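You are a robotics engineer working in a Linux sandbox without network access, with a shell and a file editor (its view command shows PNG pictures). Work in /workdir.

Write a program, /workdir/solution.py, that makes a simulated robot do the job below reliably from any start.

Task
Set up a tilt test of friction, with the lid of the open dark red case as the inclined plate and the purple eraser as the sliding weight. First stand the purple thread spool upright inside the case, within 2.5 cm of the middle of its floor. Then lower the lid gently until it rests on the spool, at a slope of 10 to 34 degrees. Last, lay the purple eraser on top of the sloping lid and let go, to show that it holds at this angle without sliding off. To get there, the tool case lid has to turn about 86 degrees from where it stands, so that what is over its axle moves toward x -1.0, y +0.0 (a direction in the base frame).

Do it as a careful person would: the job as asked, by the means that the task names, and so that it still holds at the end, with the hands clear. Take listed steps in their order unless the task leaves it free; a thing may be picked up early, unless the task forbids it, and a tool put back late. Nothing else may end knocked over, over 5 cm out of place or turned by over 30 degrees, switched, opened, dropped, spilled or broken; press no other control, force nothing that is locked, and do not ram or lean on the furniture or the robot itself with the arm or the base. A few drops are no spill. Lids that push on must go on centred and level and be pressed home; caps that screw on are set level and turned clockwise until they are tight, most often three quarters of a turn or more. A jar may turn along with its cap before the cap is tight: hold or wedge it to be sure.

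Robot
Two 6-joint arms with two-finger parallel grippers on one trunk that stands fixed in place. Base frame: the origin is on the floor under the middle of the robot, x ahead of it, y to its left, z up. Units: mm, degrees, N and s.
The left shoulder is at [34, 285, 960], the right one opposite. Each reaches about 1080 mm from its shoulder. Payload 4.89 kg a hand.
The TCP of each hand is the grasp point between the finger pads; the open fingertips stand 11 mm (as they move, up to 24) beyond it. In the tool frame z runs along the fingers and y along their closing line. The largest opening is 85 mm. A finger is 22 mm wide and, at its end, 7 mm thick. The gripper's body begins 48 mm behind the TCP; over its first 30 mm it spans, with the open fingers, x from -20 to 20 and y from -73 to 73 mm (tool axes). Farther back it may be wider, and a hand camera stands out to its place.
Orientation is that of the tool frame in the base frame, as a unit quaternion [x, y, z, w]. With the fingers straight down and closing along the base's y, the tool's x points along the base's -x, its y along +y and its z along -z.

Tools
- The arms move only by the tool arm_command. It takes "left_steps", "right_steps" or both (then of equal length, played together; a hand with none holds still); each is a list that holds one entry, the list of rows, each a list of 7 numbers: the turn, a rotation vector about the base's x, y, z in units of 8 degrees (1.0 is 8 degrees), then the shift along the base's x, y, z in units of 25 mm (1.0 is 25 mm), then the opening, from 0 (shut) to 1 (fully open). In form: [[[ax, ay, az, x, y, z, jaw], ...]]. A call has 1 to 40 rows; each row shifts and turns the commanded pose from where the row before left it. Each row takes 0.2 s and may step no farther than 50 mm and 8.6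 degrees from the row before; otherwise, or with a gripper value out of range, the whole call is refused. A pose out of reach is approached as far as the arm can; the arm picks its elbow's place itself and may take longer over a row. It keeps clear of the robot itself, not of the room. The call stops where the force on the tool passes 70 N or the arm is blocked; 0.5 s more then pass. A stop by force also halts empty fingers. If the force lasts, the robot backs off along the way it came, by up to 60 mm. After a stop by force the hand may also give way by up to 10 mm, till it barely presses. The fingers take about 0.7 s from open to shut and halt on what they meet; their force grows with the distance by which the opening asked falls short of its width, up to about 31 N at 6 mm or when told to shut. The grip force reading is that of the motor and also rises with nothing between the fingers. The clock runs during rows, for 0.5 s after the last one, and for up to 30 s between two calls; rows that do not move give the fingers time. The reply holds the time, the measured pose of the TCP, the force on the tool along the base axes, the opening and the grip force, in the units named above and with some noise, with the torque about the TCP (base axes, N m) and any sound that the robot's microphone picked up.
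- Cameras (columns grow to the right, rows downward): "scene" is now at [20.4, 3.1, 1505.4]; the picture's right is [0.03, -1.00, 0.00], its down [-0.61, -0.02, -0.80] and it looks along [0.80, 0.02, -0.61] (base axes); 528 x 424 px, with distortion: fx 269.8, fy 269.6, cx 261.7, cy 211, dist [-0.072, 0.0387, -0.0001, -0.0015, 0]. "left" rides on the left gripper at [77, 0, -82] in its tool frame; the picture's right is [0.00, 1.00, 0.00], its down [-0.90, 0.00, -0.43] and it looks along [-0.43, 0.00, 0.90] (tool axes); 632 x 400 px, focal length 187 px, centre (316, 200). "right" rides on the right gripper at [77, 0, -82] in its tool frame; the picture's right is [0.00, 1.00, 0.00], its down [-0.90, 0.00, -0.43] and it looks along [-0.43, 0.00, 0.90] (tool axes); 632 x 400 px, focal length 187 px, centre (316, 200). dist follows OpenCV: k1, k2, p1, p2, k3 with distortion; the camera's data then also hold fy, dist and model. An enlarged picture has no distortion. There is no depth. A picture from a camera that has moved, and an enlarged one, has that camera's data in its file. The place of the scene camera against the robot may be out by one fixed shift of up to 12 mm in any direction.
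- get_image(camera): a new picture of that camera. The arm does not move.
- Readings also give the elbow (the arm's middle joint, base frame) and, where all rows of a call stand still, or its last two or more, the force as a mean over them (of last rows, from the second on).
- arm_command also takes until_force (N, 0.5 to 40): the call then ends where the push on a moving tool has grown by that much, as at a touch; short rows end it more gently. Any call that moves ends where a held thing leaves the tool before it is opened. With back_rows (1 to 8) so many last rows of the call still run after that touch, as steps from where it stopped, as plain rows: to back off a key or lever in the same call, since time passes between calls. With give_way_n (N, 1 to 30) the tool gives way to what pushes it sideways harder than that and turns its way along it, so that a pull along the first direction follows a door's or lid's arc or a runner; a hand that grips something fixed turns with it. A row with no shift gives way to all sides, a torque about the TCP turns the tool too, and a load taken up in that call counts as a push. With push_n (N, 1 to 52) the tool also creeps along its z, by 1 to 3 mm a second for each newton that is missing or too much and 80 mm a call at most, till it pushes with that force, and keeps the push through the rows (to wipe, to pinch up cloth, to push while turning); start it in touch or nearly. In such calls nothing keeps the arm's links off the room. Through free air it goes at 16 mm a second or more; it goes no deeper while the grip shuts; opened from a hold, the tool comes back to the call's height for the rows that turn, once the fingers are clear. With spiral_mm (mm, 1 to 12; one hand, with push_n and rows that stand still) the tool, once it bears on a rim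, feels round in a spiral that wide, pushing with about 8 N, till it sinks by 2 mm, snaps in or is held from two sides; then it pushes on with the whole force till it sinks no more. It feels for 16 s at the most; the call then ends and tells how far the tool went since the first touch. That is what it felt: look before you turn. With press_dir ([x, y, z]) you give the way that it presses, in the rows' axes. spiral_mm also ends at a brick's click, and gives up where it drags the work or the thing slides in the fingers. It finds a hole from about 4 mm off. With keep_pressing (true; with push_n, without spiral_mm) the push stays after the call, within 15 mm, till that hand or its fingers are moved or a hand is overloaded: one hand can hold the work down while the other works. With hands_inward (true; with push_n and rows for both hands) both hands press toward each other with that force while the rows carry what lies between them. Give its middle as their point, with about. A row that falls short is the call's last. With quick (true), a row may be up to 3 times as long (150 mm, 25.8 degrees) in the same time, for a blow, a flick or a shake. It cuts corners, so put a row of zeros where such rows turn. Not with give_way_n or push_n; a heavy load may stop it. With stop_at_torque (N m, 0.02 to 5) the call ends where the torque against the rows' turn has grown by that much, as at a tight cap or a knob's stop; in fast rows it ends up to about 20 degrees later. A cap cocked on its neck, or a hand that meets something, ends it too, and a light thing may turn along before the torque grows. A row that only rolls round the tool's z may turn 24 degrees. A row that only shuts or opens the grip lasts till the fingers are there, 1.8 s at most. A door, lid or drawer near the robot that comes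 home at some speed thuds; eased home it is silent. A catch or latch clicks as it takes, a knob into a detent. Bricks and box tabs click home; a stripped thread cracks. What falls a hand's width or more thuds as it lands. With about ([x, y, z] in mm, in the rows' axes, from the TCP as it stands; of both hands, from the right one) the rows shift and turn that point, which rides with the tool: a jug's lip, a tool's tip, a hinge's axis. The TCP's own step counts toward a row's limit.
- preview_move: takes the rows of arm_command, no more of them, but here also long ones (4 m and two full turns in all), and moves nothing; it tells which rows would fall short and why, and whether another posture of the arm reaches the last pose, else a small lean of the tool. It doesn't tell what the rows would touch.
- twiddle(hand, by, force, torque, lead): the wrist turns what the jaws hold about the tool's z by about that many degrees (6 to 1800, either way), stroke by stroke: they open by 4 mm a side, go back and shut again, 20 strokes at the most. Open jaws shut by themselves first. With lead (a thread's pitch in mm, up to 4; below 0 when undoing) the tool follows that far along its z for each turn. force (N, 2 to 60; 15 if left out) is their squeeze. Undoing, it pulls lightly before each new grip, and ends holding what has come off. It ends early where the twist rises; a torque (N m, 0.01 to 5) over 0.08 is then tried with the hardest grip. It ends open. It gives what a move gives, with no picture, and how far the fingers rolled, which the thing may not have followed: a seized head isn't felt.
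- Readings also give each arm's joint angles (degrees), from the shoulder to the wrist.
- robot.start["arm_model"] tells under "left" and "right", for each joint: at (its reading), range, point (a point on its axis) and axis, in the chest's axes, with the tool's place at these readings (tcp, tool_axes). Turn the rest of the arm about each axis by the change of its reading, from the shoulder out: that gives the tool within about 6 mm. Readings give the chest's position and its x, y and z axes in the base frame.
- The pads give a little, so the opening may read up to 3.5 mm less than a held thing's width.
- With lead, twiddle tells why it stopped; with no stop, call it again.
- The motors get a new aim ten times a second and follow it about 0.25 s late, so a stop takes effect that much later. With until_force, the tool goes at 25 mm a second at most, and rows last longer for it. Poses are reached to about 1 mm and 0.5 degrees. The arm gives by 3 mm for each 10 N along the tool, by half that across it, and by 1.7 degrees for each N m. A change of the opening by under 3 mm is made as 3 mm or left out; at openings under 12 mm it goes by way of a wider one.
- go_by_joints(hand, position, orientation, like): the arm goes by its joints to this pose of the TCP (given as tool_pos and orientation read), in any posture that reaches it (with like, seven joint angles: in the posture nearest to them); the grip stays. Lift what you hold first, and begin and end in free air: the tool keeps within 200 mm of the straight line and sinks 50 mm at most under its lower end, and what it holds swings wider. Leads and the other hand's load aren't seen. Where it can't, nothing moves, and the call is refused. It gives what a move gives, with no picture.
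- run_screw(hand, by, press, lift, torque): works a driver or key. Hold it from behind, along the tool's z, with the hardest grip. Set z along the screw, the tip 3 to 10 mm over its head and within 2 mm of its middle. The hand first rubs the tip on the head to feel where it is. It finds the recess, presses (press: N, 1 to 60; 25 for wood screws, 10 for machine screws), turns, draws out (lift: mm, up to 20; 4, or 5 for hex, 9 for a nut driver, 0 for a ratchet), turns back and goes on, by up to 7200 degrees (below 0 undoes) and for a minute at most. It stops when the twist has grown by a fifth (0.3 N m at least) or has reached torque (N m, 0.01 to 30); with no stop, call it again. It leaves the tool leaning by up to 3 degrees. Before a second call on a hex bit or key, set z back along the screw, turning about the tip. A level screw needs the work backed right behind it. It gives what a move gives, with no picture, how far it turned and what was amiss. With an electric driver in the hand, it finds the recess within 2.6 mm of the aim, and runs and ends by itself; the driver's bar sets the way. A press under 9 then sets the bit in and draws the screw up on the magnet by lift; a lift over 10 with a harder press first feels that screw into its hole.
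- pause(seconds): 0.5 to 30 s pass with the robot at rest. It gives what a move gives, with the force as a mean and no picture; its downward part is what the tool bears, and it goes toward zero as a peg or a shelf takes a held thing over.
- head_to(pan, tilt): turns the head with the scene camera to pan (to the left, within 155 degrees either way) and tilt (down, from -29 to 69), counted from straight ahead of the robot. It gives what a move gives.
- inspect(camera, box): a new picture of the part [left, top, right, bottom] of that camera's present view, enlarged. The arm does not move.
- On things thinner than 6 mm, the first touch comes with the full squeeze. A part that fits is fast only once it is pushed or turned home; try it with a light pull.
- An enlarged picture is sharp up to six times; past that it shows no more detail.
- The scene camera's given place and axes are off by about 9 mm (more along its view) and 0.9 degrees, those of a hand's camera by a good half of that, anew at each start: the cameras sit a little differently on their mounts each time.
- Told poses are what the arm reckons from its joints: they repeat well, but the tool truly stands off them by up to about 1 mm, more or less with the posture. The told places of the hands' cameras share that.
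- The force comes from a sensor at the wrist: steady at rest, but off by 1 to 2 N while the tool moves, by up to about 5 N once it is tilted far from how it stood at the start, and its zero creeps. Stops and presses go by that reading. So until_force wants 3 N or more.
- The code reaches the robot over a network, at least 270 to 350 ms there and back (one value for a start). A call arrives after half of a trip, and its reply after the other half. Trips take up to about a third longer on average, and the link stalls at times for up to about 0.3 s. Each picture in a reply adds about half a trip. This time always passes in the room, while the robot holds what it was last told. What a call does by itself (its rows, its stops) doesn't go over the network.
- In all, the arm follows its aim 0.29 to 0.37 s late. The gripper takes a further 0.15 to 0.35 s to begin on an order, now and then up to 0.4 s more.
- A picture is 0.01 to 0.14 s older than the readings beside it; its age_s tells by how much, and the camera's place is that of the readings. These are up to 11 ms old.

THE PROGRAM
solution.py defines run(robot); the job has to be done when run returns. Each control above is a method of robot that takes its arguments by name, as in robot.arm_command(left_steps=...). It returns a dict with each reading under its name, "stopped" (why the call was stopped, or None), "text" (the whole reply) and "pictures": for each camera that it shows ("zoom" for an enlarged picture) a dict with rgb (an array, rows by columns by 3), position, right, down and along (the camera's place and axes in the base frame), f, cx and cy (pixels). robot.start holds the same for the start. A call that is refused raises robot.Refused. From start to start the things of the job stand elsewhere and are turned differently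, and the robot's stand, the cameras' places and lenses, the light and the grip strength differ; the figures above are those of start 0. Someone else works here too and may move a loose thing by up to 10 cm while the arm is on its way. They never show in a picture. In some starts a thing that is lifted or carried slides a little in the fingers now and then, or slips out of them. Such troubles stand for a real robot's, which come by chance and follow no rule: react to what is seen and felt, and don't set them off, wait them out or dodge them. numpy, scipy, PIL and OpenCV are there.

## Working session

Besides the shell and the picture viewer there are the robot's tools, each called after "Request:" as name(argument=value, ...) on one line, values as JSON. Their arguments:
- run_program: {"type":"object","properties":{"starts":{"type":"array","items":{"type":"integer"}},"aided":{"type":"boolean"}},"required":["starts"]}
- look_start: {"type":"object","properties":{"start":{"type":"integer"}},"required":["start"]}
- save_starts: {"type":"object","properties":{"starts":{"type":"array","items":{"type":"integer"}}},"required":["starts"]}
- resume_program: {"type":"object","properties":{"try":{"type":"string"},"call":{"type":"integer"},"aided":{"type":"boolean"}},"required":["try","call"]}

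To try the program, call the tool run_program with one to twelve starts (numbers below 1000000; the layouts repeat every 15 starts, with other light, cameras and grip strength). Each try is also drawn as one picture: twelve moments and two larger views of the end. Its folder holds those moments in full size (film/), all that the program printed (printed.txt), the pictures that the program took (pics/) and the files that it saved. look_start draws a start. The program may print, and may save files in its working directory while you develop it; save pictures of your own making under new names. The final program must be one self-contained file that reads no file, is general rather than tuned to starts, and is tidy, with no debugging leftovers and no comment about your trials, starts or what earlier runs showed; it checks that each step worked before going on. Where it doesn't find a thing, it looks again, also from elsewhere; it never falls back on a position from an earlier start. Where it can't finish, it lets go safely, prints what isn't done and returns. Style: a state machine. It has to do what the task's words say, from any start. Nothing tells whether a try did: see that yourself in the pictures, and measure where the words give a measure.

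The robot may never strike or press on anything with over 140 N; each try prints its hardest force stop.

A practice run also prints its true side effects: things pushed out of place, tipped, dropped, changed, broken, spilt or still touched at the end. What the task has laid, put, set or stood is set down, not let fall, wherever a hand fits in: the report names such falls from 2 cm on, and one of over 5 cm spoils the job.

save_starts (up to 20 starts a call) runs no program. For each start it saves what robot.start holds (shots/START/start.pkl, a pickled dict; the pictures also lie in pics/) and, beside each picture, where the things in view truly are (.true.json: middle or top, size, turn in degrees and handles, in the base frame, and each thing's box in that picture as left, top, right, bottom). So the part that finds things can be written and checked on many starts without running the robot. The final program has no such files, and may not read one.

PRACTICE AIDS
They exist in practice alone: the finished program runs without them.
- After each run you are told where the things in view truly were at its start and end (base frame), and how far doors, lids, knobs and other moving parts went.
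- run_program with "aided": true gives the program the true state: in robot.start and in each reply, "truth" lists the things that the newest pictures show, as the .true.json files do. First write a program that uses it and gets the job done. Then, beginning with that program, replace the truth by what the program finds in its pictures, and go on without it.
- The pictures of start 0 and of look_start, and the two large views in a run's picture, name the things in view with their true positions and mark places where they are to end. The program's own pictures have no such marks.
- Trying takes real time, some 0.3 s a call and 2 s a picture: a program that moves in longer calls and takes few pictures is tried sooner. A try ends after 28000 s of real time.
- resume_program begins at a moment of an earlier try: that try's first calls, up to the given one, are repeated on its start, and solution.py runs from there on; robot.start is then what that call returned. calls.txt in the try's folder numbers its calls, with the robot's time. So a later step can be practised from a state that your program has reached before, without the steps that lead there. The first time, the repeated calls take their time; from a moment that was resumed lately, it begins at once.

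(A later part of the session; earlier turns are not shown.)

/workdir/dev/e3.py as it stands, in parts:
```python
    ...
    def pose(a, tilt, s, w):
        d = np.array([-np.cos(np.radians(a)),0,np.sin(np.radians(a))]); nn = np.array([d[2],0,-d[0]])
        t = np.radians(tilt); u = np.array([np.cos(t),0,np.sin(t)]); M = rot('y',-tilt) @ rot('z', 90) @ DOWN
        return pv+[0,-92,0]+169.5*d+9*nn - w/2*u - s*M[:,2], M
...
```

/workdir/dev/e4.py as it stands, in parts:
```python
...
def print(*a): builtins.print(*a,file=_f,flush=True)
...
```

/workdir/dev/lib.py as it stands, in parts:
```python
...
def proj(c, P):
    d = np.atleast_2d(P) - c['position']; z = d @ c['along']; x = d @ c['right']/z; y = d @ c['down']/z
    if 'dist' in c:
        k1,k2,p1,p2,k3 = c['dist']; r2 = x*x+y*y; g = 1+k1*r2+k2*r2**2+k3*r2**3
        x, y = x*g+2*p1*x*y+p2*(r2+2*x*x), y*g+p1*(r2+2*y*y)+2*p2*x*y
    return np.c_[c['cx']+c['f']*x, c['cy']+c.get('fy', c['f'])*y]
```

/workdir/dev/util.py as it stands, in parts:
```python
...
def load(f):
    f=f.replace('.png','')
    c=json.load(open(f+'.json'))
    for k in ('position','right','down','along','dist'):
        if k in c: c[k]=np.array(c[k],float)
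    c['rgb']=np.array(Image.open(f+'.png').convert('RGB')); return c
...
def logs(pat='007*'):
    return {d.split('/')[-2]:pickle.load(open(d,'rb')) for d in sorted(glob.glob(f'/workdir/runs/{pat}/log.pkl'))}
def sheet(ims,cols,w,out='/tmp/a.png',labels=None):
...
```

View /tmp/a.png

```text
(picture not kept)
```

```bash
cd /workdir; cat > dev/t1.py <<'EOF'
from util import *
from scipy.spatial.transform import Rotation as Rot
ims=[]
for n,L in logs().items():
    for e in L:
        if e['tag']!='calib': continue
        h=e['cam']; c=e['pic']; p=np.array(e['read'][h+'_tool_pos']); M=Rot.from_quat(e['read'][h+'_orientation']).as_matrix()
        print(n,h,((c['position']-p)@M).round(1),(c['along']@M).round(4),(c['right']@M).round(4),c['f'],c['cx'],c['cy'],c['rgb'].shape,e['read'][h+'_grip_width'])
        im=c['rgb'].copy()
        for s in (1,-1):
            P=np.array([[11,49.6,-15],[11,49.6,11],[11,42.6,11],[-11,42.6,11],[-11,42.6,-15]])*[1,s,1]
            cv2.polylines(im,[np.round(proj(c,p+P@M.T)).astype(np.int32)],False,(0,255,0),1)
        ims.append(im)
sheet(ims[:1]+ims[3:20:4],3,632)
EOF
cd dev; python3 t1.py | head -8
```

```text
007_start0 left [ 77.4  -0.4 -81.3] [-4.310e-01 -9.000e-04  9.023e-01] [-3.e-04  1.e+00  9.e-04] 533.6 316.0 28.6 (400, 632, 3) 85.2
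007_start0 right [ 76.9   0.2 -81.1] [-0.4316 -0.0025  0.9021] [-4.0e-04  1.0e+00  2.6e-03] 533.6 316.0 28.6 (400, 632, 3) 85.2
007_start1 left [ 76.6  -1.  -81.6] [-0.4314  0.0022  0.9021] [-7.0e-04  1.0e+00 -2.7e-03] 533.6 316.0 28.6 (400, 632, 3) 85.3
007_start1 right [ 75.3   0.5 -77.3] [-0.4319 -0.0018  0.9019] [-0.002  1.     0.001] 533.6 316.0 28.6 (400, 632, 3) 85.3
007_start10 left [ 77.1  -0.3 -81.6] [-0.4338  0.0017  0.9011] [ 0.0011  1.     -0.0014] 533.6 316.0 28.6 (400, 632, 3) 85.1
007_start10 right [ 77.4   0.1 -81.2] [-0.4333  0.0013  0.9012] [ 1.6e-03  1.0e+00 -6.0e-04] 533.6 316.0 28.6 (400, 632, 3) 85.1
007_start11 left [ 76.7  -1.3 -81.3] [-0.432   0.002   0.9018] [-6.0e-04  1.0e+00 -2.5e-03] 533.6 316.0 28.6 (400, 632, 3) 85.3
007_start11 right [ 76.9   0.8 -81.6] [-0.4306 -0.0015  0.9025] [-1.6e-03  1.0e+00  9.0e-04] 533.6 316.0 28.6 (400, 632, 3) 85.3
```

View /tmp/a.png

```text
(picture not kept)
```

```bash
cd /workdir/dev; cat > t2.py <<'EOF'
from util import *
from scipy.spatial.transform import Rotation as Rot
A=[]
for s in range(20):
    d=pickle.load(open(f'../shots/{s}/start.pkl','rb'))
    for h in ('left','right'):
        c=d['pictures'][h]; p=np.array(d[h+'_tool_pos']); M=Rot.from_quat(d[h+'_orientation']).as_matrix()
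        A.append(np.r_[(c['position']-p)@M, c['along']@M, c['right']@M])
A=np.array(A); print(A.mean(0).round(4), A.std(0).round(4))
for n,L in logs().items():
    B=[]
    for e in L:
        h=e['cam']
        if h=='scene': continue
        c=e['pic']; p=np.array(e['read'][h+'_tool_pos']); M=Rot.from_quat(e['read'][h+'_orientation']).as_matrix()
        B.append(np.linalg.norm((c['position']-p)@M-A.mean(0)[:3]))
    print(n,np.round(B,1)[:20])
EOF
python3 t2.py; head -3 ../runs/007_start1/out.txt
```

```text
[ 7.67801e+01  2.41000e-02 -8.12374e+01 -4.30100e-01 -2.00000e-04
  9.02800e-01  0.00000e+00  1.00000e+00  2.00000e-04] [7.587e-01 5.082e-01 1.062e+00 9.000e-04 9.000e-04 4.000e-04 1.100e-03
 0.000e+00 9.000e-04]
007_start0 [0.7 1.  0.2 0.3 0.4 0.9 0.3 0.2 0.1 0.5 0.5 0.1 0.2 0.6 0.6 0.2 0.4 0.1
 0.7 0.1]
007_start1 [1.1 1.1 4.2 4.1 4.  3.8 3.7 3.8 3.8 3.7 3.6 3.4 3.6 4.2 4.  3.7 4.  3.9
 3.9 3.9]
007_start10 [0.6 0.7 0.6 0.7 0.3 0.6 0.2 0.2 0.3 0.6 0.5 0.2 0.2 0.5 0.6 0.2 0.1 0.3
 0.2 0.3]
007_start11 [1.3 1.4 0.8 1.1 0.2 0.5 0.3 0.3 0.5 0.3 0.3 0.2 0.2 0.4 0.2 0.3 0.3 0.4
 0.4 0.1]
007_start12 [1.3 1.3 0.5 0.6 0.6 0.8 0.3 0.3 0.2 0.3 0.4 0.3 0.4 0.7 0.1 0.2 0.2 0.4
 0.4 0.4]
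007_start14 [1.3 1.3 0.4 0.5 0.5 0.5 0.5 0.3 0.8 0.5 0.2 0.6 0.8 0.4 0.3 0.6 0.7 0.4
 0.5 0.6]
007_start3 [6.1 6.  0.3 0.4 0.5 0.6 0.3 0.2 0.3 0.1 0.3 0.3 0.3 0.8 0.4 0.2 0.2 0.2
 0.6 0.3]
007_start5 [1.7 1.9 0.4 0.3 0.7 0.3 0.3 0.4 0.3 0.7 0.8 0.6 0.5 1.2 0.4 0.3 0.5 0.5
 0.5 0.2]
007_start7 [1.1 1.2 0.2 0.1 0.9 0.4 0.4 0.2 0.4 0.5 0.5 0.3 0.1 0.6 0.4 0.3 0.3 0.3
 0.2 0.5]
007_start9 [0.4 0.3 0.3 0.5 0.5 0.6 0.3 0.6 0.2 0.3 0.3 0.6 0.6 0.7 0.4 0.5 0.5 0.6
 0.4 0.2]
left t 3.7 pos [562.0, 330.0, 889.8] F [0.2, 0.4, -0.3] T [-0.06, 0.02, 0.02] w 85.3 0.1 stop None
right t 7.1 pos [561.9, -330.2, 890.3] F [0.5, 0.0, -0.2] T [-0.03, 0.04, 0.03] w 85.3 0.1 stop None
right t 11.0 pos [717.4, 0.5, 919.7] F [0.5, 0.0, 0.1] T [0.03, 0.04, 0.0] w 85.3 0.1 stop None
```

```bash
cd /workdir/dev; cat > p1_base.py <<'EOF'
"""Tilt test of friction: prop the case's lid on the spool, lay the eraser on it.

Units are mm, degrees and N. A frame is a 4 x 4 matrix in the base frame.
"""
import itertools
from dataclasses import dataclass, replace

import cv2
import numpy as np
from scipy.ndimage import binary_fill_holes, map_coordinates
from scipy.optimize import least_squares, minimize
from scipy.spatial.transform import Rotation

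# ---------------------------------------------------------------- geometry

X, Y, Z = np.eye(3)


def turn(axis, degrees):
    return Rotation.from_rotvec(np.asarray(axis, float) * degrees, degrees=True).as_matrix()


def turn_between(start, end):
    """The rotation vector that takes one set of axes to another."""
    return Rotation.from_matrix(end[:3, :3] @ start[:3, :3].T).as_rotvec(degrees=True)


def frame(origin=(0, 0, 0), axes=np.eye(3)):
    result = np.eye(4)
    result[:3, :3], result[:3, 3] = axes, origin
    return result


def shifted(pose, shift):
    return frame(pose[:3, 3] + shift, pose[:3, :3])


def at_height(pose, z):
    return shifted(pose, (z - pose[2, 3]) * Z)


def apply(pose, points):
    return np.asarray(points, float) @ pose[:3, :3].T + pose[:3, 3]


def unapply(pose, points):
    return (np.asarray(points, float) - pose[:3, 3]) @ pose[:3, :3]


def norm(vector):
    return np.linalg.norm(vector, axis=-1)


def unit(vector):
    return vector / np.maximum(norm(vector), 1e-9)[..., None]


def angle_between(a, b):
    return float(np.degrees(np.arccos(np.clip(unit(a) @ unit(b), -1, 1))))


DOWN = turn(Y, 180)

# ---------------------------------------------------------------- pictures


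class View:
    """A picture without distortion, with the frame of its camera."""

    def __init__(self, picture, mount=np.eye(4), cast=(0.0, 0.0)):
        self.rgb = np.asarray(picture["rgb"], np.float32)
        axes = np.array([picture[key] for key in ("right", "down", "along")], float).T
        self.pose = frame(picture["position"], axes) @ mount
        self.f = float(picture["f"])
        self.centre = np.array([picture["cx"], picture["cy"]], float) - 0.5
        self.cast = cast
        self.hidden = np.zeros(self.rgb.shape[:2], np.uint8)

    @property
    def eye(self):
        return self.pose[:3, 3]

    def project(self, points):
        local = unapply(self.pose, points)
        return self.centre + self.f * local[..., :2] / np.maximum(local[..., 2:], 5.0)

    def on_plane(self, pixels, origin, normal=Z):
        """Where the rays through these pixels meet a plane."""
        flat = (np.asarray(pixels, float) - self.centre) / self.f
        rays = flat @ self.pose[:3, :2].T + self.pose[:3, 2]
        return self.eye + rays * ((origin - self.eye) @ normal / (rays @ normal))[..., None]

    def hide(self, solids):
        """Mark what lies behind convex solids, each given by its corners."""
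        for corners in solids:
            fill(self.hidden, self.project(corners), 1)

    def shows(self, pixels):
        return map_coordinates(self.hidden, [pixels[..., 1], pixels[..., 0]], order=0, cval=1) == 0

    def colours(self, blur=0.8):
        """Logarithms of red/green and blue/green, freed of the colour cast, and of green."""
        red, green, blue = np.log(cv2.GaussianBlur(self.rgb, (0, 0), blur) + 6).transpose(2, 0, 1)
        return red - green - self.cast[0], blue - green - self.cast[1], green


def fill(image, pixels, value):
    hull = cv2.convexHull(np.round(np.clip(pixels, -2e4, 2e4) * 16).astype(np.int32))
    cv2.fillConvexPoly(image, hull, value, shift=4)


def sample(image, pixels):
    return map_coordinates(image, [pixels[..., 1], pixels[..., 0]], order=1, mode="nearest")


def ramp(value, low, high):
    return np.clip((value - low) / (high - low), 0, 1)


def find_edges(image, pixels, normals, reach):
    """The steepest fall of the image along each normal: its place and its strength."""
    steps = np.arange(-reach - 1, reach + 1.01, 0.25)
    profile = sample(image, pixels[:, None] + steps[:, None] * normals[:, None])
    fall, steps = profile[:, :-8] - profile[:, 8:], steps[4:-4]
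    best = np.argmax(fall * (1 - 0.4 * np.abs(steps) / reach), axis=1)
    return pixels + steps[best, None] * normals, fall[np.arange(len(best)), best]

EOF
cat > p2_calib.py <<'EOF'

def pad_edges(opening):
    """Points on the open pads' outline, and the way out of the pad at each (tool frame)."""
    tip, half = tip_reach(opening), opening / 2
    edges = [([x, half, tip], Z) for x in np.linspace(-6, 6, 10)]
    edges += [([-11, half, tip - back], -X) for back in np.linspace(5, 30, 16)]
    edges += [([10.2, half + out, tip - 0.8], unit(X + Z)) for out in np.linspace(2, 5.5, 6)]
    points, ways = (np.array(column, float) for column in zip(*edges))
    return np.vstack([points, points * [1, -1, 1]]), np.vstack([ways, ways])


def fit_mount(view, tool, opening):
    """The correction to a hand camera's told frame, from how it sees its own dark pads."""
    points, ways = pad_edges(opening)
    along = unit(np.gradient(points, axis=0))
    along = np.where(ways[:, 2:] == 1, X, np.where(ways[:, :1] == -1, Z, Y))
    points, ways, along = apply(tool, points), ways @ tool[:3, :3].T, along @ tool[:3, :3].T
    dark = -np.sqrt(cv2.GaussianBlur(view.rgb[..., 0], (0, 0), 1.0))
    soft = cv2.GaussianBlur(dark, (0, 0), 2.5)

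    run = unit(view.project(points + along) - view.project(points))
    normals = run[:, ::-1] * [1, -1]
    normals *= np.sign(np.sum(normals * (view.project(points + ways) - view.project(points)), axis=1))[:, None]

    shifts = np.array(list(itertools.product(np.arange(-18, 18.1, 1.5), repeat=3)))
    pixels = view.project(points - (shifts @ view.pose[:3, :3].T)[:, None])
    contrast = np.minimum(sample(soft, pixels - 5 * normals) - sample(soft, pixels + 5 * normals), 5)
    guess = np.r_[shifts[np.argmax(contrast.sum(axis=1))], 0, 0, 0]

    def mount(values):
        return frame(values[:3], turn(values[3:], 1))

    def seen(values):
        return view.project(apply(view.pose, unapply(view.pose @ mount(values), points)))

    def misses(values, edges):
        return np.r_[np.sum((seen(values) - edges) * normals, axis=1), values[3:] * 8]

    for reach in (8, 4, 3):
        edges, strength = find_edges(dark, seen(guess), normals, reach)
        guess = least_squares(misses, guess, args=(edges,), loss="soft_l1", f_scale=0.7).x
    agree = (np.abs(misses(guess, edges)[:-3]) < 1.5) & (strength > 0.3)
    global DBG; DBG = guess, misses(guess, edges)[:-3], agree.mean(), strength
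    return mount(guess) if agree.mean() > 0.75 else None

def tip_reach(opening):
    """How far the fingertips stand beyond the TCP."""
    return float(np.interp(opening, [0, 22, 42, 55, 70, 85], [24.5, 24.3, 22.4, 20.2, 16.4, 11.0]))
EOF
cat > t3.py <<'EOF'
from util import *
exec(open('p1_base.py').read()); exec(open('p2_calib.py').read())
def toolof(e):
    h=e['cam']; return frame(e['read'][h+'_tool_pos'],Rotation.from_quat(e['read'][h+'_orientation']).as_matrix())
if __name__=='__main__':
  import time
  G=[];Rs=[];MT={}
  for n,L in logs().items():
    for e in L:
        if e['tag']!='calib': continue
        t=time.time(); m=fit_mount(View(e['pic']),toolof(e),85.2); MT[n,e['cam']]=m
        print(n,e['cam'],DBG[0].round(2),DBG[2].round(2),np.percentile(DBG[3],[10,50]).round(1),round(time.time()-t,2)); G.append(DBG[0]);Rs.append(DBG[1])
  print(np.mean(G,0).round(2),np.std(G,0).round(2)); print(np.median(Rs,0).round(1))
  pickle.dump(MT,open('mt.pkl','wb'))
EOF
python3 t3.py
```

```text
007_start0 left [1.53 1.28 3.22 0.13 0.25 0.17] 0.84 [2.8 4.7] 0.2
007_start0 right [-0.88 -2.2  -0.35  0.09 -0.03 -0.15] 0.91 [2.6 5.1] 0.12
007_start1 left [-2.13 -1.8   3.13  0.21 -0.11 -0.06] 0.89 [2.3 4.8] 0.12
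007_start1 right [ 2.360e+00  2.960e+00 -1.628e+01  1.300e-01 -1.000e-02 -2.000e-01] 0.91 [1.5 4.2] 0.12
007_start10 left [ 2.24 -0.22  7.49  0.17  0.22  0.1 ] 0.84 [1.  4.5] 0.12
007_start10 right [ 3.86  4.17  6.94  0.48 -0.03 -0.48] 0.91 [1.5 4.8] 0.12
007_start11 left [-2.14  2.86 -2.09  0.32  0.02  0.13] 0.94 [3.7 4.4] 0.12
007_start11 right [ 0.18  0.17 -2.48  0.11 -0.02 -0.06] 1.0 [3.5 4.2] 0.12
007_start12 left [-0.76 -3.28 13.75  0.14  0.02  0.02] 0.73 [1.  3.8] 0.12
007_start12 right [  3.41  -1.07 -10.68   0.13  -0.02  -0.06] 0.95 [1.7 3.4] 0.12
007_start14 left [-3.21 -5.4   0.64  0.14  0.01 -0.  ] 0.81 [4.  4.4] 0.12
007_start14 right [ 1.21 -4.1  -1.76  0.08 -0.02 -0.11] 0.94 [3.3 4.7] 0.12
007_start3 left [-5.000e-02  4.180e+00 -1.833e+01  9.000e-02  1.000e-02  2.500e-01] 0.91 [4.2 5.1] 0.12
007_start3 right [ 0.21 -2.33  6.1   0.09  0.01  0.11] 0.89 [3.3 4.7] 0.12
007_start5 left [-2.26  3.38  7.08  0.02  0.7  -0.35] 0.81 [2.1 3.6] 0.11
007_start5 right [ 1.2  -1.94  2.06  0.11  0.02  0.06] 0.89 [1.5 3.9] 0.12
007_start7 left [ 3.92  6.28 -3.36  0.23 -0.02 -0.29] 0.88 [1.5 4.4] 0.12
007_start7 right [ 3.41 -3.06 -8.69  0.08 -0.03 -0.09] 0.98 [1.9 3.4] 0.12
007_start9 left [-3.91 -3.14  2.24  0.36 -0.05 -0.07] 0.81 [2.3 4.2] 0.11
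007_start9 right [ 5.58  2.38  5.36  0.51 -0.07 -0.43] 0.89 [2.5 4.3] 0.12
[ 0.69 -0.04 -0.3   0.18  0.04 -0.08] [2.57 3.2  7.91 0.13 0.17 0.19]
[-0.7 -0.8 -0.8 -0.7 -0.8 -0.8 -0.8 -0.8 -0.8 -0.9  0.6  0.6  0.5  0.5
  0.7  0.6  0.6  0.5  0.5  0.5  0.6  0.5  0.5  0.5  0.3  0.3  1.9  2.
  1.5  1.4  1.5  1.5 -0.8 -0.8 -0.9 -1.  -1.  -0.9 -0.8 -0.8 -0.9 -0.9
  0.7  0.6  0.8  0.6  0.6  0.5  0.5  0.6  0.5  0.6  0.5  0.6  0.4  0.6
  0.5  0.4  1.8  1.9  1.3  1.3  1.4  1.3]
```

```bash
cd /workdir/dev; python3 - <<'EOF'
s=open('p2_calib.py').read()
s=s.replace("[10.2, half + out, tip - 0.8]","[10.7, half + out, tip - 0.3]")
s=s.replace("shifts = np.array(list(itertools.product(np.arange(-18, 18.1, 1.5), repeat=3)))","across = np.arange(-15, 15.1, 1.5)\n    shifts = np.array(list(itertools.product(across, across, np.arange(-32, 32.1, 2))))")
s=s.replace("    along = unit(np.gradient(points, axis=0))\n","")
open('p2_calib.py','w').write(s)
EOF
python3 t3.py | tail -12; cat > t4.py <<'EOF'
from t3 import *
MT=pickle.load(open('mt.pkl','rb')); LL=logs(); ims=[]
A=np.linspace(0,2*np.pi,40)
for n,h,tags in (('007_start1','right','spool'),('007_start10','right','spool'),('007_start3','left','eraser'),('007_start12','left','eraser')):
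    for e in LL[n]:
        if e['tag'] in (tags+'_far',tags+'_near',tags+'_at'):
            im=e['pic']['rgb'].copy()
            for m,col in ((np.eye(4),(255,0,0)),(MT[n,h],(0,255,0))):
                v=View(e['pic'],m)
                if tags=='spool':
                    c=np.array(e['truth']['thread spool']['centre']); Ps=[np.c_[c[0]+14*np.cos(A),c[1]+14*np.sin(A),z+0*A] for z in (760,803)]
                else:
                    t=e['truth']['eraser']; c=np.array(t['centre']); Ps=[apply(frame(c,turn(Z,t['yaw'])),[[31,11,z],[31,-11,z],[-31,-11,z],[-31,11,z]]) for z in (-6,6)]
                for P in Ps: cv2.polylines(im,[np.round(v.project(P)).astype(np.int32)],True,col,1)
            u=v.project(c).astype(int); R={'ar':130,'at':170}[e['tag'][-2:]] if 'far' not in e['tag'] else 70
            im=np.pad(im,((200,200),(200,200),(0,0)))
            ims.append(im[u[1]+200-R:u[1]+200+R,u[0]+200-R:u[0]+200+R])
sheet(ims,6,300)
EOF
python3 t4.py
```

```text
007_start5 left [-0.41  3.43  6.98 -0.04  0.02  0.24] 0.91 [2.  3.7] 0.11
007_start5 right [ 1.13 -1.93  2.    0.09  0.03  0.01] 0.81 [0.3 3.9] 0.11
007_start7 left [ 4.04  7.1  -3.51  0.76 -0.03 -0.21] 0.67 [0.8 4.4] 0.12
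007_start7 right [ 3.42 -3.1  -8.61  0.13 -0.02 -0.07] 0.8 [1.5 3.4] 0.12
007_start9 left [-3.91 -2.92  2.13  0.51 -0.05 -0.06] 0.81 [0.5 4.2] 0.12
007_start9 right [ 5.52  3.03  5.14  0.97 -0.05 -0.45] 0.72 [1.2 4.3] 0.12
[ 0.82  0.17 -0.36  0.33 -0.   -0.03] [2.52 3.4  7.86 0.33 0.05 0.19]
[-0.8 -0.8 -0.8 -0.8 -0.7 -0.8 -0.8 -0.8 -0.8 -0.8  0.6  0.6  0.6  0.6
  0.7  0.6  0.7  0.6  0.6  0.6  0.6  0.6  0.5  0.3  0.4  0.3  2.8  2.8
  2.8  2.9  2.8  2.8 -1.  -1.  -1.  -1.  -1.  -1.1 -1.1 -0.9 -0.9 -1.1
  0.7  0.7  0.8  0.6  0.6  0.6  0.6  0.6  0.6  0.6  0.6  0.6  0.6  0.5
  0.6  0.4  2.8  2.8  2.8  2.8  2.8  2.8]Traceback (most recent call last):
  File "/workdir/dev/t4.py", line 9, in <module>
    v=View(e['pic'],m)
  File "<string>", line 73, in __init__
ValueError: matmul: Input operand 1 does not have enough dimensions (has 0, gufunc core with signature (n?,k),(k,m?)->(n?,m?) requires 1)
```

View /tmp/a.png

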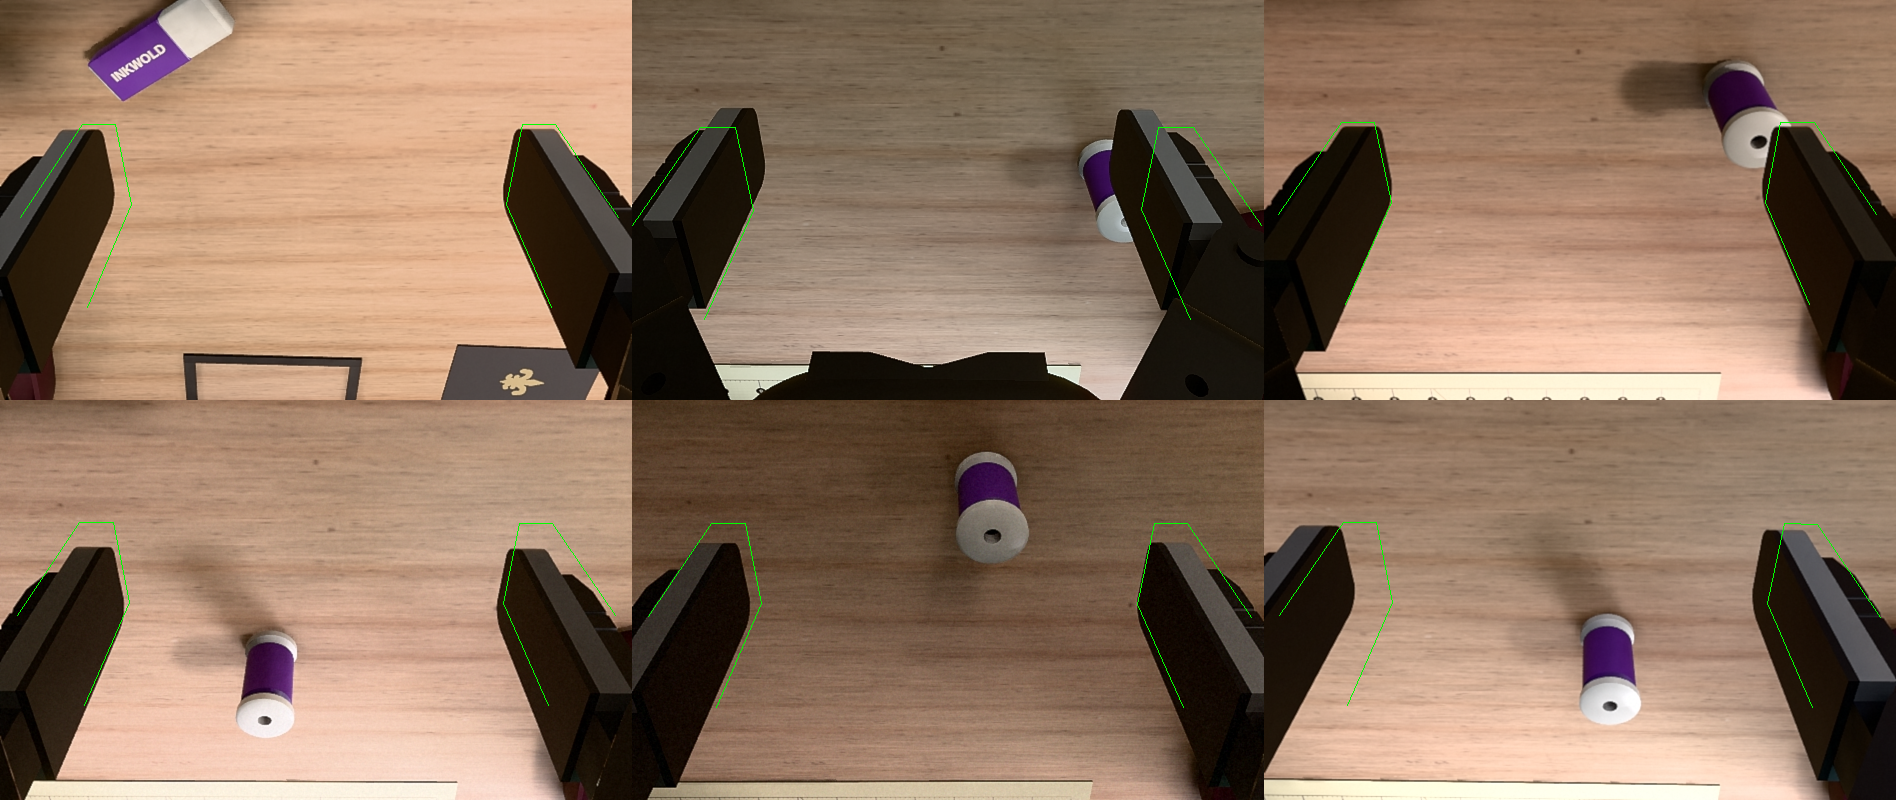

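```bash
cd /workdir/dev; sed -i 's/\[10.7, half + out, tip - 0.3\]/[9.6, half + out, tip - 1.4]/; s/\[-11, half, tip - back\]/[-10.7, half, tip - back]/; s/16.4, 11.0\]/16.4, 11.3]/' p2_calib.py; python3 t3.py | tail -12;  python3 t4.py
```

```text
007_start5 left [-0.29  2.87  7.21  0.04  0.01  0.33] 0.94 [0.7 3.7] 0.11
007_start5 right [ 1.22 -1.98  2.   -0.02  0.02  0.1 ] 0.98 [1.6 3.8] 0.11
007_start7 left [ 3.89  6.01 -3.49 -0.   -0.01 -0.3 ] 1.0 [1.5 4.5] 0.11
007_start7 right [ 3.42 -2.96 -8.89 -0.   -0.02 -0.05] 1.0 [2.  3.5] 0.11
007_start9 left [-4.02 -3.59  2.29  0.01 -0.02 -0.12] 1.0 [2.2 4.1] 0.11
007_start9 right [ 5.65  1.69  5.51  0.01 -0.11 -0.4 ] 1.0 [2.5 4.3] 0.11
[ 0.81 -0.22 -0.36 -0.   -0.   -0.04] [2.5  3.1  7.97 0.01 0.1  0.22]
[ 0.   0.   0.   0.   0.   0.   0.   0.   0.   0.  -0.  -0.  -0.   0.
  0.   0.   0.   0.   0.   0.   0.   0.   0.  -0.   0.  -0.   0.1  0.1
 -0.1 -0.1 -0.1 -0.1 -0.  -0.  -0.  -0.  -0.  -0.   0.  -0.  -0.  -0.
  0.   0.   0.   0.   0.   0.  -0.  -0.  -0.  -0.  -0.  -0.  -0.  -0.
 -0.  -0.   0.   0.1 -0.1 -0.1 -0.1 -0.1]
```

View /tmp/a.png

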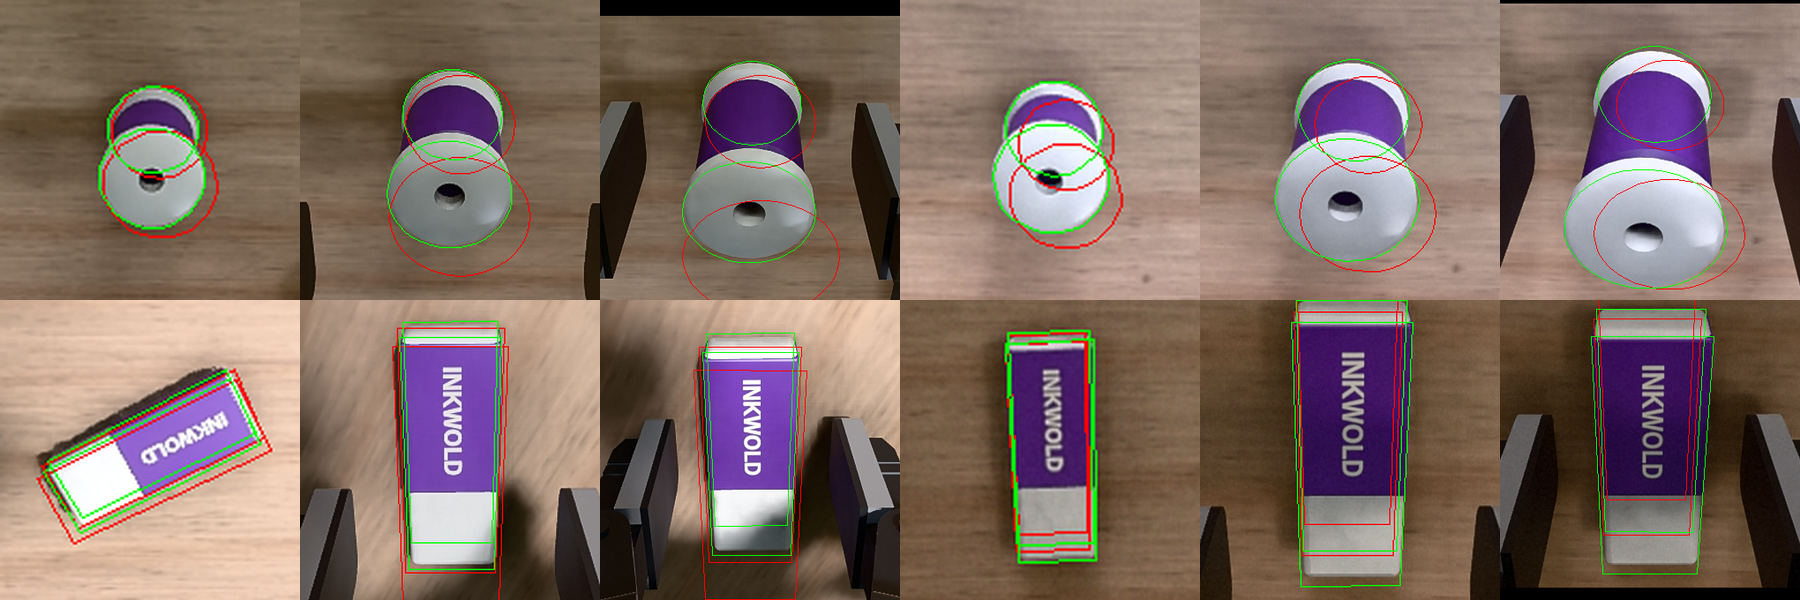

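```bash
cd /workdir/dev; cat > t5.py <<'EOF'
from t3 import *
MT=pickle.load(open('mt.pkl','rb')); LL=logs()
def rectv(v,F,ur,vr,s=2.4):
    uu,vv=np.meshgrid(np.arange(ur[0],ur[1],1/s),np.arange(vr[0],vr[1],1/s))
    p=v.project(apply(F,np.stack([vv,uu,0*uu],-1))).astype(np.float32)
    return cv2.remap(v.rgb,p[...,0],p[...,1],cv2.INTER_LINEAR)
def grid(im,ur,vr,s=2.4):
    im=np.ascontiguousarray((255*(im/255.)**.55).astype(np.uint8))
    for u in range(-400,400,10):
        for v in range(-400,400,10):
            if u%50==0 and v%50==0: cv2.circle(im,(round((u-ur[0])*s),round((v-vr[0])*s)),2,(0,255,0),-1)
            elif ur[0]<u<ur[1] and vr[0]<v<vr[1]: im[round((v-vr[0])*s),round((u-ur[0])*s)]=(0,255,0)
    return im
def avg(tag,k,fn,vr):
    A=[]
    for n,L in LL.items():
        E=[e for e in L if e['tag']==tag]
        if len(E)<=k: continue
        e=E[k]; c=np.array(e['truth']['tool case']['top']); c[2]=760
        if tag=='case_shut_held' and c[0]>800: continue
        A.append(rectv(View(e['pic'],MT[n,e['cam']]),fn(c,e['truth']['tool case lid']['now']),(-190,190),vr))
    return grid(np.median(A,0),(-190,190),vr)
if __name__=='__main__':
    B=lambda z:(lambda c,a: frame(c+[0,0,z]))
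    Ld=lambda n:(lambda c,a: frame(c+[88,0,22],turn(Y,a))@frame([-88,0,n]))
    ims=[avg('case',0,B(22),(-105,105)),avg('case',1,B(22),(-105,105)),avg('case_shut',0,Ld(8),(-105,105)),avg('case_shut_held',0,Ld(8),(-105,105)),avg('lid_pre',0,B(22),(-105,105)),avg('lid_pre',0,Ld(0),(-105,105))]
    sheet(ims,2,912)
EOF
python3 t5.py
```

```text
(no output)
```

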